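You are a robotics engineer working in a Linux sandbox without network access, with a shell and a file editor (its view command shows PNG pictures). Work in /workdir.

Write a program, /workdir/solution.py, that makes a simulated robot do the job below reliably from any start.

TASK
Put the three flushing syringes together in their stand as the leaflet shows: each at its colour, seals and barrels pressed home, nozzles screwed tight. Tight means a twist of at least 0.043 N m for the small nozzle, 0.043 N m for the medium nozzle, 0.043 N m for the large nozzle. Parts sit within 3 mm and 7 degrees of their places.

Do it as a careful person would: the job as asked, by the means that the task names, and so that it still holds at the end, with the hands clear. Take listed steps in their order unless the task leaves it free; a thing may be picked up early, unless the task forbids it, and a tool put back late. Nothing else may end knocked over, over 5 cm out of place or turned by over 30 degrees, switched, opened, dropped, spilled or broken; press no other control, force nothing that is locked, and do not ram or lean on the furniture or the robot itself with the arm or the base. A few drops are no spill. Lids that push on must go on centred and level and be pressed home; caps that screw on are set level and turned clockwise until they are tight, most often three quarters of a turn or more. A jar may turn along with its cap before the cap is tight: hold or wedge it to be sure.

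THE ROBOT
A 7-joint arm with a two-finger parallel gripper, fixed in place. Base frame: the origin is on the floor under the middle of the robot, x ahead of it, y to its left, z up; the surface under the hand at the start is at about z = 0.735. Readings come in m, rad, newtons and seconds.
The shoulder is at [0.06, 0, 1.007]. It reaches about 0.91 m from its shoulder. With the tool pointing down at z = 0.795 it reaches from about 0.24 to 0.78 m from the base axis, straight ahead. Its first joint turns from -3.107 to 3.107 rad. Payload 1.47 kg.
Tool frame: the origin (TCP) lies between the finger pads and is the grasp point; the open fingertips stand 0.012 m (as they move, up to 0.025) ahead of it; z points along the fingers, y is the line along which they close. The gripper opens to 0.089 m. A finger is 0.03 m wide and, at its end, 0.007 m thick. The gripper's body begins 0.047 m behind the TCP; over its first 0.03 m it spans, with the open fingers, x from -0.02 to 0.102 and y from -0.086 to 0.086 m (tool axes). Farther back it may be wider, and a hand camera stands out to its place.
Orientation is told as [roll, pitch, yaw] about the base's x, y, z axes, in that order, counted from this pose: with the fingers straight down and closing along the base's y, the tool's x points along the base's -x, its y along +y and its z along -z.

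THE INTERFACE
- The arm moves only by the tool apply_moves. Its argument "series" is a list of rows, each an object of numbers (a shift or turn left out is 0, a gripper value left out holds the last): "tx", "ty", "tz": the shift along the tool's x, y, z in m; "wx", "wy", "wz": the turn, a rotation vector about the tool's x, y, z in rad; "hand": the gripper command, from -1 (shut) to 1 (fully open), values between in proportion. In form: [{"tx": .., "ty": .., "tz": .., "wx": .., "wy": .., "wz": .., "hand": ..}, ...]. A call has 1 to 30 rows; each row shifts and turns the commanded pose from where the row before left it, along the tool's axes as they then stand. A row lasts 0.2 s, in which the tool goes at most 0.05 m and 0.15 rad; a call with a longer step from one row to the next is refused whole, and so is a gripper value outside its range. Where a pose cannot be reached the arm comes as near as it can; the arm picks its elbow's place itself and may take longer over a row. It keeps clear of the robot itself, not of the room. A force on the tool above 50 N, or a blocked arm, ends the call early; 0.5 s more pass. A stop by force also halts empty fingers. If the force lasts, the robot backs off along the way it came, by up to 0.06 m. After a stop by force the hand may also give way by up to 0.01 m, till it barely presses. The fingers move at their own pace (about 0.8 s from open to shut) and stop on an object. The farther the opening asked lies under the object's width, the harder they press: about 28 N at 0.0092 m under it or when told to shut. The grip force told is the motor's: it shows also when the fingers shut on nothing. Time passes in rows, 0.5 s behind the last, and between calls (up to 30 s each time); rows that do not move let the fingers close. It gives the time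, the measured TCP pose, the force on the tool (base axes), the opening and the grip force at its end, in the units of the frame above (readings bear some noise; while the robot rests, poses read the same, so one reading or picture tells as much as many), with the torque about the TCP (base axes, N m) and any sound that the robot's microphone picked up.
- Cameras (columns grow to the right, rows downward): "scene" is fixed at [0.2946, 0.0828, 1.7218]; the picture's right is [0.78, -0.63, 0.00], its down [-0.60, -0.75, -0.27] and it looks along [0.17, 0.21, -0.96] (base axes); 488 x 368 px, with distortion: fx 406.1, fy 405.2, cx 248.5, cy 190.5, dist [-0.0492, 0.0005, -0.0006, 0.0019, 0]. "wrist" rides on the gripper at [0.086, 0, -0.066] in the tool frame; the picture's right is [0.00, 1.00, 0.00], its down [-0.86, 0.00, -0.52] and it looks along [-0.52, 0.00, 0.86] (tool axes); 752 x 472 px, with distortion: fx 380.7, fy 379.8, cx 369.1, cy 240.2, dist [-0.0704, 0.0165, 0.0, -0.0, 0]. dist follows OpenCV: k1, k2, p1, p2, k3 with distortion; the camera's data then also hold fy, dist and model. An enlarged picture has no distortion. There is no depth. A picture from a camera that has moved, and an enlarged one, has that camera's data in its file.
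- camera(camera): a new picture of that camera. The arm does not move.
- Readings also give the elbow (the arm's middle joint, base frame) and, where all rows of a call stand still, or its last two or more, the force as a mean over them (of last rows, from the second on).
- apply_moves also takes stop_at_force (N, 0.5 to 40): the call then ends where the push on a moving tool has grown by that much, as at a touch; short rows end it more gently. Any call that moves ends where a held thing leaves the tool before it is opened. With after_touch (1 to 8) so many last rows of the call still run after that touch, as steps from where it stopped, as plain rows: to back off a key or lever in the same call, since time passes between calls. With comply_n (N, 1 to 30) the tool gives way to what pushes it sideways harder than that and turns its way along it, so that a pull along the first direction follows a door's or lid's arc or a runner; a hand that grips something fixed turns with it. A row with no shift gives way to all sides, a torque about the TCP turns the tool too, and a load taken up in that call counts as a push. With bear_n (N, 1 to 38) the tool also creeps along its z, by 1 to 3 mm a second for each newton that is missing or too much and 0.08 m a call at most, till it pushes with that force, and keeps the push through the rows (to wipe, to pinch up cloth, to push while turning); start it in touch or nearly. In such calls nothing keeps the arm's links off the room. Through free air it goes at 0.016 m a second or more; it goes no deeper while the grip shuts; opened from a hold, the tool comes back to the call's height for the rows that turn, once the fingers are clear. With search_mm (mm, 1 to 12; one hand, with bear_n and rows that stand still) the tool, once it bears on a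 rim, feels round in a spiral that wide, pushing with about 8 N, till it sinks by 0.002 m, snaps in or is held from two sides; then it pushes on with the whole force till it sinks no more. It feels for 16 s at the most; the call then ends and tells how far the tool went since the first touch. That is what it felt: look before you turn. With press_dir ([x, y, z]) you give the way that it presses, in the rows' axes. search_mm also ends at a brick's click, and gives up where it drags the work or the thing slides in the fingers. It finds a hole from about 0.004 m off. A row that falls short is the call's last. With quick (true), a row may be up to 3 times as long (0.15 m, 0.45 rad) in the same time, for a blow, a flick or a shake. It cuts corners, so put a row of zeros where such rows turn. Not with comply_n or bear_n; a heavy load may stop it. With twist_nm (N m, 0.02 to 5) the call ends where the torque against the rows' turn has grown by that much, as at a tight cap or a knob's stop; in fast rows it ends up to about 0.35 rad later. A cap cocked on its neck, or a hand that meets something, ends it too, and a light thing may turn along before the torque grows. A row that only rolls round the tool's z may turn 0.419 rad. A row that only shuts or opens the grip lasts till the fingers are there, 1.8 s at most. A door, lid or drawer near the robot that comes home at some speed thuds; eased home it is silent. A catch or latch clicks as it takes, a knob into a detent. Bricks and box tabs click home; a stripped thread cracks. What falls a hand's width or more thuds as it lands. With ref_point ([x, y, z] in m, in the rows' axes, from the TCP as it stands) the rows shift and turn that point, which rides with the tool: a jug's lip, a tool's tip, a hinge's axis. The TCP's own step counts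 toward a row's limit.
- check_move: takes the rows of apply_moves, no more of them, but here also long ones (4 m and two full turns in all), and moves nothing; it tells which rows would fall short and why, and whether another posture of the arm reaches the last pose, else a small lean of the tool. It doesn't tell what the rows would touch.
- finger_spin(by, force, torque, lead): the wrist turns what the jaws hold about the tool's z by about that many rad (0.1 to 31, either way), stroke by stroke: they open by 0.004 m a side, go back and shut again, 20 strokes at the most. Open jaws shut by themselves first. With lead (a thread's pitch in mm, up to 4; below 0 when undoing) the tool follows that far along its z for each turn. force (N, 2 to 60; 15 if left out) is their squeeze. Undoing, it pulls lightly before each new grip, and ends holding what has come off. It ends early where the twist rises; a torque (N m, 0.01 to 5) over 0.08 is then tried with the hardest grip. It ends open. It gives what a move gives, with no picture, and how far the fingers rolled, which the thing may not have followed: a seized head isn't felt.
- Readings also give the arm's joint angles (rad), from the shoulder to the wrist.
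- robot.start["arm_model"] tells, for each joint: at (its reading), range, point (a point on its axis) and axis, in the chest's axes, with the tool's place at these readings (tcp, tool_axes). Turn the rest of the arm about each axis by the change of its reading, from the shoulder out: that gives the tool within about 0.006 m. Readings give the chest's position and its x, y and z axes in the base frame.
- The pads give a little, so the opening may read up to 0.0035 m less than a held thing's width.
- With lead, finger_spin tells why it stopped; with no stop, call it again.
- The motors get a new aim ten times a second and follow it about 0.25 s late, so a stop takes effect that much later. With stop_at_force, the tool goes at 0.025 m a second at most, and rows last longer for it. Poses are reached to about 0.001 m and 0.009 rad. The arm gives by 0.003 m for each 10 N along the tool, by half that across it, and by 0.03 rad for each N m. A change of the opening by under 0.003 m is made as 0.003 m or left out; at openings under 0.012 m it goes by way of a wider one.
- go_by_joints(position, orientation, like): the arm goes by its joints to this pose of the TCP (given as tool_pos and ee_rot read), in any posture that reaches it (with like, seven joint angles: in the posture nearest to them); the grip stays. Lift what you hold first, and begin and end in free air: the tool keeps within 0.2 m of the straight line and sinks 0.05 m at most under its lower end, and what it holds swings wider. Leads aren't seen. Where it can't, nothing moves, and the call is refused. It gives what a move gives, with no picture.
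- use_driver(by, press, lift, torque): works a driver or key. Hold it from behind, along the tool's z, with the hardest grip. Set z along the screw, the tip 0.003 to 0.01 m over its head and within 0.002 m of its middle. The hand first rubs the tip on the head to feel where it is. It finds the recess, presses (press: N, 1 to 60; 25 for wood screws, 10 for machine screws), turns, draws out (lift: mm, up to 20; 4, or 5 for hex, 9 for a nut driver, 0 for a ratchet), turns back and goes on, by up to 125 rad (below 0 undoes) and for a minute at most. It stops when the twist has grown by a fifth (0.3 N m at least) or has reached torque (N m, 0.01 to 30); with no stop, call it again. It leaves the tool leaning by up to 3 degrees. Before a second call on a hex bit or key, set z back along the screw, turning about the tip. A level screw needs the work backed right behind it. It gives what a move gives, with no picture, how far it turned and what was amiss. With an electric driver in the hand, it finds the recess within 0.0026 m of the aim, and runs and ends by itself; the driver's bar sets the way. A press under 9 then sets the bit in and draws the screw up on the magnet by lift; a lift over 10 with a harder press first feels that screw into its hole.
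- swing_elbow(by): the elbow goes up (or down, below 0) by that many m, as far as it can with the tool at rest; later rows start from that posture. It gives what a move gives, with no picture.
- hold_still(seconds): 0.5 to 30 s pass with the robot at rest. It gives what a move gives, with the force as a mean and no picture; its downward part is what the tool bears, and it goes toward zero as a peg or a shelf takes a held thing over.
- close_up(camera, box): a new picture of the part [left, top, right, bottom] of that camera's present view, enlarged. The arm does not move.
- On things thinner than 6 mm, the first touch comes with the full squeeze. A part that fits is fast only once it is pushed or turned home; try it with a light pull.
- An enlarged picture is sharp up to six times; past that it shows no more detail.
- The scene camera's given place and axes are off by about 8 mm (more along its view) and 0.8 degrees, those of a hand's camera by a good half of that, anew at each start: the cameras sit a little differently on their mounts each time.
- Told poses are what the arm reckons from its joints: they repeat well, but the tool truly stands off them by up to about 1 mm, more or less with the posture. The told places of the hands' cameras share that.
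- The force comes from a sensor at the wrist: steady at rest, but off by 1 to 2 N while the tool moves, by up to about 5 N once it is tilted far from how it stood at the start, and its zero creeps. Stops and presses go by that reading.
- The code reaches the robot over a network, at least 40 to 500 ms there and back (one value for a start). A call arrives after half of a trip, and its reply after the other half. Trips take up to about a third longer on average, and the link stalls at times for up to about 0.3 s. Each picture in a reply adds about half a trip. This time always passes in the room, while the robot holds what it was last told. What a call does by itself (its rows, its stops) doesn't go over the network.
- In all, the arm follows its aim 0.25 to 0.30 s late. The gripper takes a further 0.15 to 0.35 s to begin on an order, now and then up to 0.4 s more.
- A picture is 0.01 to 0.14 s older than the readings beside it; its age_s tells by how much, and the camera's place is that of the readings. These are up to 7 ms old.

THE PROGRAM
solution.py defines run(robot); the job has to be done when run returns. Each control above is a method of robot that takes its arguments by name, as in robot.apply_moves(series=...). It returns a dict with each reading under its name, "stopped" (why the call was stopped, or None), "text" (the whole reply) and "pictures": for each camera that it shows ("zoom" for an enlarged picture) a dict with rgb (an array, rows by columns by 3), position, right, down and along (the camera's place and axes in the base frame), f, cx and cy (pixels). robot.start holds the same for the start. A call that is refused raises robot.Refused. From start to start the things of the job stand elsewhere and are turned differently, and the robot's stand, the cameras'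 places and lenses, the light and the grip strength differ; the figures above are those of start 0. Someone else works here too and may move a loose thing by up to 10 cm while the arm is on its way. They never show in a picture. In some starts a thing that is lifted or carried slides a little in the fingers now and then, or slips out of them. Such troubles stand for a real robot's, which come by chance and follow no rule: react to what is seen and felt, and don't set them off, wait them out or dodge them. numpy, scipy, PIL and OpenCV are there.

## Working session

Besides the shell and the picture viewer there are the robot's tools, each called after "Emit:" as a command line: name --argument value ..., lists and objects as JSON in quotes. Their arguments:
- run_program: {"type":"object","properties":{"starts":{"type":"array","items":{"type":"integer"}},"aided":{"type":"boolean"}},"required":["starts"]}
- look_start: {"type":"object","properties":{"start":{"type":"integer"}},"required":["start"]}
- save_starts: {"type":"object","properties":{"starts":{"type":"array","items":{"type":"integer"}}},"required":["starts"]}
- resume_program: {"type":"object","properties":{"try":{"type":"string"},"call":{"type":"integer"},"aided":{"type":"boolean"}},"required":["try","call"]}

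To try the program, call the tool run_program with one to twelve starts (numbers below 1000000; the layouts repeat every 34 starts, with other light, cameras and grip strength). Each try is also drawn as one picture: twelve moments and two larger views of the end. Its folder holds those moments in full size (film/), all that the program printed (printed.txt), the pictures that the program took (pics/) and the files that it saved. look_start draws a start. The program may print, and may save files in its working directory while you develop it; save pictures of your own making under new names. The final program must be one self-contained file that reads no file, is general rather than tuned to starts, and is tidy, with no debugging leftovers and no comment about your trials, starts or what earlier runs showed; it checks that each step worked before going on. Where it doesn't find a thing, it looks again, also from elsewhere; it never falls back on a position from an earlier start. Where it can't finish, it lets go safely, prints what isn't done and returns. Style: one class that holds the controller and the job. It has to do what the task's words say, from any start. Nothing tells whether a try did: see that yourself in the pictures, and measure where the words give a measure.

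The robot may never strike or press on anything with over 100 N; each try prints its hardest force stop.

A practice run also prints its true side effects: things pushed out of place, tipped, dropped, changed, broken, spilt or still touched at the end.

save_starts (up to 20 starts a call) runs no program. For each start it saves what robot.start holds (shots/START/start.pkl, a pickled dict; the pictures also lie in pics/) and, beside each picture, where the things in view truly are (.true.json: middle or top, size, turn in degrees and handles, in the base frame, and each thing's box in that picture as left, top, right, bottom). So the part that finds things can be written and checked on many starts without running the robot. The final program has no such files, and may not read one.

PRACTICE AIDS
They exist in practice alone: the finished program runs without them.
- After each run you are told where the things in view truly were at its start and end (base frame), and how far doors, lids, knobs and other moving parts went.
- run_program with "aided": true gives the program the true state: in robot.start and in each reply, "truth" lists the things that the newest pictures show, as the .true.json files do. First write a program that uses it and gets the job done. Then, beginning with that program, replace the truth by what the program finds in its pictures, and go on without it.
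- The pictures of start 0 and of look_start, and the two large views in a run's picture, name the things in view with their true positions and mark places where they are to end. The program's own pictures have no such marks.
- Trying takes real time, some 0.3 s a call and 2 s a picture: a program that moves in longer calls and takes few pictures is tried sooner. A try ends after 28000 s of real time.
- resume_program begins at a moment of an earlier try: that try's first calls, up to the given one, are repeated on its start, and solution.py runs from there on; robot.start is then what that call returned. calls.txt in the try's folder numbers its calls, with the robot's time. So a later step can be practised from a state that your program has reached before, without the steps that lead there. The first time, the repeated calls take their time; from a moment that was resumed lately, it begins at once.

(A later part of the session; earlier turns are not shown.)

```bash
cd /workdir; ls; ls runs; ls runs/008_start0; cat dev/core.py
```

```text
dev
pics
runs
shots
solution.py
start0
002_start0
003_start0
004_start0
005_start0
005_start1
006_start0
007_start0
008_start0
calls.txt
film
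film.png
pics
printed.txt
solution.py
"""Puts three flushing syringes together in their stand, guided by the hand camera and the wrist's force sensor."""
from collections import namedtuple

import cv2
import numpy as np
from scipy.ndimage import map_coordinates
from scipy.optimize import least_squares
from scipy.spatial.transform import Rotation

MM = 0.001
UP = np.array([0.0, 0.0, 1.0])

# The robot.
SHOULDER = np.array([0.06, 0.0])
FINGERS_DOWN = np.diag([-1.0, 1.0, -1.0])
CAMERA_PLACE = np.array([0.0865, 0.0, -0.067])
CAMERA_AXES = Rotation.from_euler('xyz', [-0.5433, 0.0, np.pi / 2]).as_matrix()
FULL_OPENING = 0.089

# The bench and the stand.
BENCH = 0.735
TRAY = BENCH + 3.8 * MM
STAND_TOP = BENCH + 20 * MM
SOCKET_FLOOR = BENCH + 8 * MM
STAND_HALF = np.array([130, 40]) * MM
SOCKET_PITCH, SOCKET_Y = 85 * MM, 8 * MM
BAR_HALF, BAR_Y = np.array([19.9, 3.4]) * MM, -18 * MM

SIZES = ('small', 'medium', 'large')
KINDS = ('plunger', 'seal', 'barrel', 'nozzle')
COLOURS = {'small': 'green', 'medium': 'blue', 'large': 'orange'}
HUES = {'green': 140.0, 'blue': 219.0, 'orange': 22.0}

Part = namedtuple('Part', 'kind size colour profile body height width grip')
Pose = namedtuple('Pose', 'base axis')
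View = namedtuple('View', 'rgb place axes focal centre dist tool tool_axes gap cache')


def make_parts():
    """The twelve parts. A profile lists (height, radius) pairs: 'profile' is what shows in colour, 'body' all of it."""
    parts = {}
    for size, bore, length, peg, neck in zip(SIZES, (19.6, 24, 29), (100.3, 111.3, 124.6), (3, 4, 5), (3.5, 4.3, 5.2)):
        r, rod, top, cup = bore / 2, 0.31 * bore, length - 3, neck + 4.6
        flange = [(0, r + 6.7), (2, r + 6.7), (2.5, r + 6.2)]
        shapes = {
            'plunger': ([(0, r + 2.2), (0.8, r + 3), (13.2, r + 3), (14, r + 2.2), (14, rod), (length - 9, rod),
                         (length - 9, r - 2), (length - 6, r - 2), (length - 6, peg), (length - 1, peg),
                         (length, peg - 1)], [], bore - 4, length - 8),
            'seal': ([(0, r - 0.35), (11.1, r - 0.35), (12.9, r - 2.05)], [], bore - 0.6, 27.5),
            'barrel': (flange, [(2.5, r + 2.2), (top - 11, r + 2.2), (top - 9, r + 0.2), (top - 9, neck),
                                (top - 1, neck), (top, neck - 1)], bore + 4.4, top - 14),
            'nozzle': ([(0, cup - 0.2), (1, cup + 0.1), (12, cup + 0.1), (14, cup - 0.7), (14, 3.5), (38, 1.5)],
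                       [], 2 * cup, 27.5)}
        for kind, (profile, rest, width, grip) in shapes.items():
            body = np.array(profile + rest) * MM
            parts[kind, size] = Part(kind, size, 'black' if kind == 'seal' else COLOURS[size], np.array(profile) * MM,
                                     body, body[-1, 0], width * MM, grip * MM)
    return parts


PARTS = make_parts()


def unit(v):
    return v / np.linalg.norm(v, axis=-1, keepdims=True)


def heading(angle):
    return np.array([np.cos(angle), np.sin(angle), 0.0])


def at_height(point, z):
    return np.array([point[0], point[1], z])


def turn(rotation_vector):
    return Rotation.from_rotvec(rotation_vector).as_matrix()


def wrap(angle):
    return (angle + np.pi) % (2 * np.pi) - np.pi


class Setback(Exception):
    """A step did not work."""


class SyringeJob:
    def __init__(self, robot):
        self.robot = robot
        self.reading = robot.start
        self.mount = np.zeros(6)
        self.bias = np.zeros(3)
        self.stand = None
        self.yaw = self.azimuth(robot.start['tool_pos']) - np.pi - robot.start['joint angles'][6]
        self.resync()

    # ------------------------------------------------------------------ moving

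    @staticmethod
    def azimuth(point):
        return np.arctan2(point[1] - SHOULDER[1], point[0] - SHOULDER[0])

    @staticmethod
    def orientation(yaw, lean):
        return turn(lean) @ turn(UP * yaw) @ FINGERS_DOWN

    @staticmethod
    def hand_value(opening):
        return float(np.clip(2 * opening / FULL_OPENING - 1, -1, 1))

    @staticmethod
    def fingertip(opening):
        """How far the fingertips stand ahead of the TCP."""
        return 0.0255 - 0.0135 * ((opening - 0.015) / 0.074) ** 2

    @property
    def tool(self):
        return np.array(self.reading['tool_pos']) + self.bias

    @property
    def gap(self):
        return self.reading['finger_gap']

    def resync(self):
        """Takes the measured pose as the commanded one, as the robot does after a stop."""
        self.aim = self.tool
        attitude = Rotation.from_euler('xyz', self.reading['ee_rot'])
        x, y, z, w = attitude.as_quat()
        self.yaw += wrap(2 * np.arctan2(z, w) - self.yaw)
        self.lean = (attitude * Rotation.from_rotvec(-UP * self.yaw)).as_rotvec()

    def rows_to(self, place, yaw, lean, step):
        """Rows that lead on a straight line from the commanded pose to the given one."""
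        angle = abs(yaw - self.yaw) + np.linalg.norm(lean - self.lean)
        count = max(1, int(np.ceil(max(np.linalg.norm(place - self.aim) / step, angle / 0.14))))
        rows, axes = [], self.orientation(self.yaw, self.lean)
        for share in np.arange(1, count + 1) / count:
            following = self.orientation(self.yaw + share * (yaw - self.yaw), self.lean + share * (lean - self.lean))
            values = [*(axes.T @ (place - self.aim) / count), *Rotation.from_matrix(axes.T @ following).as_rotvec()]
            rows.append(dict(zip(('tx', 'ty', 'tz', 'wx', 'wy', 'wz'), map(float, values))))
            axes = following
        return rows

    def move(self, place, yaw=None, lean=None, opening=None, step=0.04, **options):
        """Moves the tool straight to a pose and tells whether it got there without a stop."""
        place = np.array(place, float)
        yaw = self.yaw if yaw is None else yaw
        lean = self.lean if lean is None else np.array(lean, float)
        rows = self.rows_to(place, yaw, lean, step)
        if opening is not None:
            rows[0]['hand'] = self.hand_value(opening)
        for first in range(0, len(rows), 30):
            self.reading = self.robot.apply_moves(series=rows[first:first + 30], **options)
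            if self.reading['stopped']:
                self.resync()
                return False
        self.aim, self.yaw, self.lean = place, yaw, lean
        return True

    def set_opening(self, opening):
        self.reading = self.robot.apply_moves(series=[{'hand': self.hand_value(opening)}])

    # ------------------------------------------------------------------ pictures

    def make_view(self, picture, on_hand=True):
        u, _, v = np.linalg.svd(np.array([picture['right'], picture['down'], picture['along']]).T)
        axes, place = u @ v, np.array(picture['position'])
        tool_axes = axes @ CAMERA_AXES.T
        view = View(picture['rgb'], place, axes, np.array([picture['f'], picture.get('fy', picture['f'])]),
                    np.array([picture['cx'], picture['cy']]), np.array(picture.get('dist', np.zeros(5))),
                    place - tool_axes @ CAMERA_PLACE, tool_axes, self.gap if on_hand else None, {})
        return self.remount(view, self.mount) if on_hand else view

    @staticmethod
    def remount(view, mount):
        """The view as taken by a hand camera that is shifted and turned on its mount by the given amounts."""
        axes = view.tool_axes @ CAMERA_AXES
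        return view._replace(place=view.tool + view.tool_axes @ CAMERA_PLACE + axes @ mount[:3],
                             axes=axes @ turn(mount[3:]))

    def look(self):
        return self.make_view(self.robot.camera(camera='wrist')['pictures']['wrist'])

    def look_closely(self, view, points, margin):
        """An enlarged picture of the given points, which the given view shows from where the tool now stands."""
        pixels = self.project(view, np.array(points))
        pad = margin * self.scale(view, np.mean(points, axis=0))
        size = np.array(view.rgb.shape[1::-1])
        low = np.clip(pixels.min(axis=0) - pad, 0, size - 40)
        high = np.clip(pixels.max(axis=0) + pad, low + 40, size)
        box = [int(value) for value in (*low, *high)]
        return self.make_view(self.robot.close_up(camera='wrist', box=box)['pictures']['zoom'])

    @staticmethod
    def project(view, points):
        local = (points - view.place) @ view.axes
        depth = np.maximum(local[..., 2], 0.01)
        x, y = np.clip(local[..., 0] / depth, -3, 3), np.clip(local[..., 1] / depth, -3, 3)
        r2 = x * x + y * y
        k1, k2, p1, p2 = view.dist[:4]
        gain = 1 + k1 * r2 + k2 * r2 * r2
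        return view.centre + view.focal * np.stack([x * gain + 2 * p1 * x * y + p2 * (r2 + 2 * x * x),
                                                    y * gain + 2 * p2 * x * y + p1 * (r2 + 2 * y * y)], axis=-1)

    @staticmethod
    def on_level(view, pixels, z):
        """The points at height z that show at the given pixels."""
        flat = (np.reshape(pixels, (-1, 1, 2)) - view.centre) / view.focal
        flat = cv2.undistortPoints(flat, np.eye(3), view.dist)[:, 0]
        rays = np.c_[flat, np.ones(len(flat))] @ view.axes.T
        return view.place + rays * ((z - view.place[2]) / np.minimum(rays[:, 2:], -0.05))

    @staticmethod
    def scale(view, point):
        """Pixels per metre at a point."""
        return view.focal[0] / max((point - view.place) @ view.axes[:, 2], 0.01)

    @staticmethod
    def tone(view, colour):
        """A picture that is high where things have the colour; its steps mark their edges."""
        if ('tone', colour) not in view.cache:
            rgb = cv2.GaussianBlur(view.rgb.astype(np.float32), (0, 0), 0.8)
            light = rgb.mean(axis=2)
            if colour in HUES:
                tint = np.cos(np.radians(HUES[colour] - np.array([0, 120, 240]))).astype(np.float32)
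                tone = 8 * (rgb @ tint) / np.sqrt(light + 10)
            elif colour == 'white':
                tone = rgb.min(axis=2)
            else:
                tone = -16 * np.sqrt(rgb.max(axis=2) + 5)
            view.cache['tone', colour] = tone
        return view.cache['tone', colour]

    @staticmethod
    def colour_mask(view, colour):
        if ('mask', colour) not in view.cache:
            rgb = cv2.GaussianBlur(view.rgb.astype(np.float32) / 255, (0, 0), 0.8)
            hue, saturation, value = cv2.split(cv2.cvtColor(rgb, cv2.COLOR_RGB2HSV))
            if colour in HUES:
                mask = (abs((hue - HUES[colour] + 180) % 360 - 180) < 20) & (saturation > 0.4) & (value > 0.1)
            else:
                mask = (value < 0.55 * np.percentile(value, 60)) & (saturation < 0.45)
            view.cache['mask', colour] = mask.astype(np.uint8)
        return view.cache['mask', colour]

    def hidden(self, view):
        """The mask of what a view does not show well: its border and the fingers."""
        if 'hidden' not in view.cache:
            mask = np.ones(view.rgb.shape[:2], np.uint8)
            mask[4:-4, 4:-4] = 0
            if view.gap is not None:
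                tip = self.fingertip(view.gap) + MM
                for side in (-1, 1):
                    for thickness, front in ((0.009, tip), (0.014, tip - 0.017), (0.022, tip - 0.039)):
                        corners = np.array([(x, side * (view.gap / 2 + y), z) for x in (-0.0165, 0.0165)
                                            for y in (-0.5 * MM, thickness) for z in (front, -0.045)])
                        self.fill_hull(mask, self.project(view, view.tool + corners @ view.tool_axes.T))
            view.cache['hidden'] = mask
        return view.cache['hidden']

    @staticmethod
    def fill_hull(mask, pixels):
        cv2.fillConvexPoly(mask, cv2.convexHull(np.round(pixels * 16).astype(np.int32)), 1, cv2.LINE_8, 4)

    @staticmethod
    def sample(mask, pixels):
        rows = np.clip(np.round(pixels[..., 1]).astype(int), 0, mask.shape[0] - 1)
        columns = np.clip(np.round(pixels[..., 0]).astype(int), 0, mask.shape[1] - 1)
        return mask[rows, columns] > 0

    @staticmethod
    def find_edges(tone, pixels, normals, reach):
        """Along each normal, the place within reach where the tone drops most, and whether that is a clear edge."""
        steps = np.arange(-np.ceil(reach) - 1, np.ceil(reach) + 1.1, 0.5)
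        line = pixels[:, None] + steps[:, None] * normals[:, None]
        values = map_coordinates(tone, [line[..., 1], line[..., 0]], order=1, mode='nearest')
        drop = values[:, :-2] - values[:, 2:]
        best = drop[:, 1:-1].argmax(axis=1) + 1
        before, peak, after = (drop[np.arange(len(best)), best + k] for k in (-1, 0, 1))
        offset = steps[best + 1] + 0.25 * np.clip((before - after) / (before + after - 2 * peak - 1e-9), -1, 1)
        return pixels + offset[:, None] * normals, (peak > 3) & (peak >= before) & (peak >= after)

    def normals(self, view, points, tangents, outward):
        """Picture normals of a contour through the points, turned to the side that 'outward' points to."""
        pixels = self.project(view, points)
        along = unit(self.project(view, points + 1e-5 * tangents) - pixels + 1e-12)
        normals = along[:, ::-1] * [1, -1]
        side = np.sign(((self.project(view, points + 1e-5 * outward) - pixels) * normals).sum(axis=1))
        return pixels, normals * side[:, None]

    # ------------------------------------------------------------------ turned shapes

    def silhouette(self, view, profile, pose):
        """The mask of a turned shape, and points of its outline (from its base) with their pixels and normals."""
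        to_camera = view.place - pose.base
        height = to_camera @ pose.axis
        front = unit(to_camera - height * pose.axis + 1e-9)
        side, distance = np.cross(pose.axis, front), to_camera @ front

        def spokes(angles):
            return np.outer(np.cos(angles), front) + np.outer(np.sin(angles), side)

        ring = spokes(np.linspace(0, 2 * np.pi, 48, endpoint=False))
        points = [z * pose.axis + r * ring for z, r in profile]
        tangents, outward = [np.cross(pose.axis, ring)] * len(profile), [ring] * len(profile)
        mask = np.zeros(view.rgb.shape[:2], np.uint8)
        for i, ((z0, r0), (z1, r1)) in enumerate(zip(profile, profile[1:])):
            if z1 > z0:
                self.fill_hull(mask, self.project(view, pose.base + np.vstack(points[i:i + 2])))
                cosine = (r0 + (r1 - r0) / (z1 - z0) * (height - z0)) / distance
                shares = np.arange(z0 + 0.75 * MM, z1 - 0.5 * MM, 1.5 * MM)[:, None] - z0
                for spoke in spokes(np.arccos(cosine) * np.array([-1, 1])) if abs(cosine) < 1 else ():
                    slope = pose.axis + (r1 - r0) / (z1 - z0) * spoke
                    points.append(z0 * pose.axis + r0 * spoke + shares * slope)
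                    tangents.append(np.tile(slope, (len(shares), 1)))
                    outward.append(np.tile(spoke, (len(shares), 1)))
        points = np.vstack(points)
        pixels, normals = self.normals(view, pose.base + points, np.vstack(tangents), np.vstack(outward))
        on_rim = ~self.sample(mask, pixels + 1.6 * normals)
        return mask, points[on_rim], pixels[on_rim], normals[on_rim]

    def fit_shape(self, view, profile, colour, pose, freedom, reaches, pivot=0.0, cover=None):
        """Moves a turned shape until its outline lies on the picture's edges.

        freedom: rows of (shift, turn about the point at height 'pivot'), each as large as it is likely to be.
        Returns the pose and the share of the visible outline that lies on an edge.
        """
        freedom = np.array(freedom, float)
        hidden = self.hidden(view) if cover is None else self.hidden(view) | cover
        start, amounts = pose, np.zeros(len(freedom))
        scale = self.scale(view, pose.base + pivot * pose.axis)
        slack = 0.4 + 0.05 * MM * scale

        def posed(values):
            change = values @ freedom
            rotation = turn(change[3:])
            axis = rotation @ start.axis
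            return Pose(start.base + change[:3] + pivot * (start.axis - axis), axis), rotation

        for reach in reaches:
            pose, rotation = posed(amounts)
            _, points, pixels, normals = self.silhouette(view, profile, pose)
            shown = ~self.sample(hidden, pixels) & ~self.sample(hidden, pixels + 2 * normals)
            points, pixels, normals = points[shown] @ rotation, pixels[shown], normals[shown]
            edges, clear = self.find_edges(self.tone(view, colour), pixels, normals, max(reach * scale, 1.5))
            if clear.sum() < 12:
                return pose, 0.0

            def misses(values):
                moved, turned = posed(values)
                return ((self.project(view, moved.base + points @ turned.T) - edges) * normals).sum(axis=1)[clear]

            def costs(values):
                width = max(slack, 0.2 * reach * scale)
                miss = misses(values) / width
                return np.r_[np.sign(miss) * np.sqrt(np.log1p(miss * miss)) * width / slack * 0.5, values]

            amounts = least_squares(costs, amounts, max_nfev=15).x
        return posed(amounts)[0], float((abs(misses(amounts)) < 2 * slack).sum() / len(clear))

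    # ------------------------------------------------------------------ the stand

    @staticmethod
    def on_stand(stand, flat):
        """Points of the stand's top, given along and across it, in the base frame."""
        flat = np.asarray(flat)
        return (at_height(stand, STAND_TOP) + flat[..., :1] * heading(stand[2])
                + flat[..., 1:] * heading(stand[2] + np.pi / 2))

    def socket(self, size):
        return at_height(self.on_stand(self.stand, [(SIZES.index(size) - 1) * SOCKET_PITCH, SOCKET_Y]), SOCKET_FLOOR)

    @staticmethod
    def stand_contours():
        """Points on the edges of the stand's white top, each with the direction away from the white."""
        def rectangle(middle, half, spacing):
            for axis in (0, 1):
                span = half[1 - axis] - spacing / 2
                for sign in (-1, 1):
                    for along in np.linspace(-span, span, int(2 * span / spacing) + 1):
                        normal = sign * np.eye(2)[axis]
                        yield middle + normal * half + along * np.eye(2)[1 - axis], normal

        contour = list(rectangle(np.zeros(2), STAND_HALF, 10 * MM))
        for i, size in enumerate(SIZES):
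            x, radius = (i - 1) * SOCKET_PITCH, PARTS['plunger', size].profile[1, 1] + 0.5 * MM
            contour += [(point, -normal) for point, normal in rectangle(np.array([x, BAR_Y]), BAR_HALF, 2.5 * MM)]
            for angle in np.linspace(0, 2 * np.pi, 32, endpoint=False):
                contour.append(([x, SOCKET_Y] + radius * heading(angle)[:2], -heading(angle)[:2]))
        return np.array([point for point, _ in contour]), np.array([normal for _, normal in contour])

    def stand_edges(self, view, stand, reach):
        """The stand's contour points that show on an edge, those edges, their normals, and how many are in view."""
        flat, away = self.stand_contours()
        points = self.on_stand(stand, flat)
        outward = self.on_stand(stand, flat + away) - points
        pixels, normals = self.normals(view, points, np.cross(UP, outward), outward)
        shown = ~self.sample(self.hidden(view), pixels)
        edges, clear = self.find_edges(self.tone(view, 'white'), pixels, normals,
                                       max(reach * self.scale(view, points.mean(axis=0)), 1.5))
        return flat[shown & clear], edges[shown & clear], normals[shown & clear], shown.sum()

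    def fit_stand(self, view, stand, reaches=(3 * MM, 1.5 * MM, MM), free_camera=False):
        """Refines the stand's place and turn in one view; also gives the share of its contour that lies on edges."""
        values, eye = np.array([*stand, 0.0]), view
        for reach in reaches:
            flat, edges, normals, shown = self.stand_edges(eye, values[:3], reach)
            if len(flat) < 40:
                return values[:3], 0.0

            def misses(trial):
                seen = view._replace(place=view.place + UP * trial[3] * free_camera)
                return ((self.project(seen, self.on_stand(trial, flat)) - edges) * normals).sum(axis=1)

            values = least_squares(misses, values, loss='cauchy', f_scale=0.5 + 300 * reach, max_nfev=15,
                                   x_scale=[MM, MM, 0.01, MM]).x
            eye = view._replace(place=view.place + UP * values[3] * free_camera)
        return values[:3], float((abs(misses(values)) < 1.0).sum() / max(shown, 120))

    def blobs(self, view, colour, least=12):
        """The pixels of each patch of a colour."""
        mask = self.colour_mask(view, colour) & (1 - self.hidden(view))
        count, labels, stats, _ = cv2.connectedComponentsWithStats(mask)
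        for label in range(1, count):
            left, top, width, height, area = stats[label]
            if area >= least:
                yield np.argwhere(labels[top:top + height, left:left + width] == label)[:, ::-1] + [left, top]

    def find_stand(self, view, free_camera=False):
        """The stand's place and turn, found from any of its coloured bars, or None."""
        best, best_share = None, 0.5
        for i, size in enumerate(SIZES):
            for pixels in self.blobs(view, COLOURS[size], 25):
                points = self.on_level(view, pixels, STAND_TOP)[:, :2]
                spread, directions = np.linalg.eigh(np.cov(points.T))
                width, length = np.sqrt(12 * np.maximum(spread, 0))
                if not (32 * MM < length < 48 * MM and 4 * MM < width < 11 * MM):
                    continue
                for angle in np.arctan2(*directions[::-1, 1]) + np.array([0, np.pi]):
                    offset = self.on_stand([0, 0, angle], [(i - 1) * SOCKET_PITCH, BAR_Y])[:2]
                    stand, share = self.fit_stand(view, [*(points.mean(axis=0) - offset), angle],
                                                  (5 * MM, 4 * MM, 2 * MM, MM), free_camera)
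                    if share > best_share:
                        best, best_share = stand, share
        return best

    def fit_mount(self, views, stands):
        """The camera mount and the stand pose that explain all views; also each view's share of matching edges."""
        marks = np.array([(x, y) for x in (-SOCKET_PITCH, SOCKET_PITCH) for y in (BAR_Y, SOCKET_Y)])
        found = []
        for view, stand in zip(views, stands):
            eye = view
            for reach in (6 * MM, 3 * MM, 1.5 * MM, MM):
                flat, edges, normals, _ = self.stand_edges(eye, stand, reach)

                def misses(mount):
                    seen = self.project(self.remount(view, self.mount + mount), self.on_stand(stand, flat))
                    return np.r_[((seen - edges) * normals).sum(axis=1), mount / 0.01]

                change = least_squares(misses, np.zeros(6), loss='soft_l1', f_scale=0.5, x_scale=MM).x
                eye = self.remount(view, self.mount + change)
            found.append((flat, edges, normals))

        def all_misses(values):
            return [((self.project(self.remount(view, values[:6]), self.on_stand(values[6:], flat)) - edges)
                     * normals).sum(axis=1) for view, (flat, edges, normals) in zip(views, found)]

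        values = np.r_[self.mount, np.mean([stand[:2] for stand in stands], axis=0), stands[-1][2]]
        for loss in ('soft_l1', 'cauchy'):
            values = least_squares(lambda trial: np.concatenate(all_misses(trial) + [trial[:6] / 0.01]), values,
                                   loss=loss, f_scale=0.7, x_scale=MM).x
        return values[:6], values[6:], [np.mean(abs(miss) < 1.2) for miss in all_misses(values)]
```

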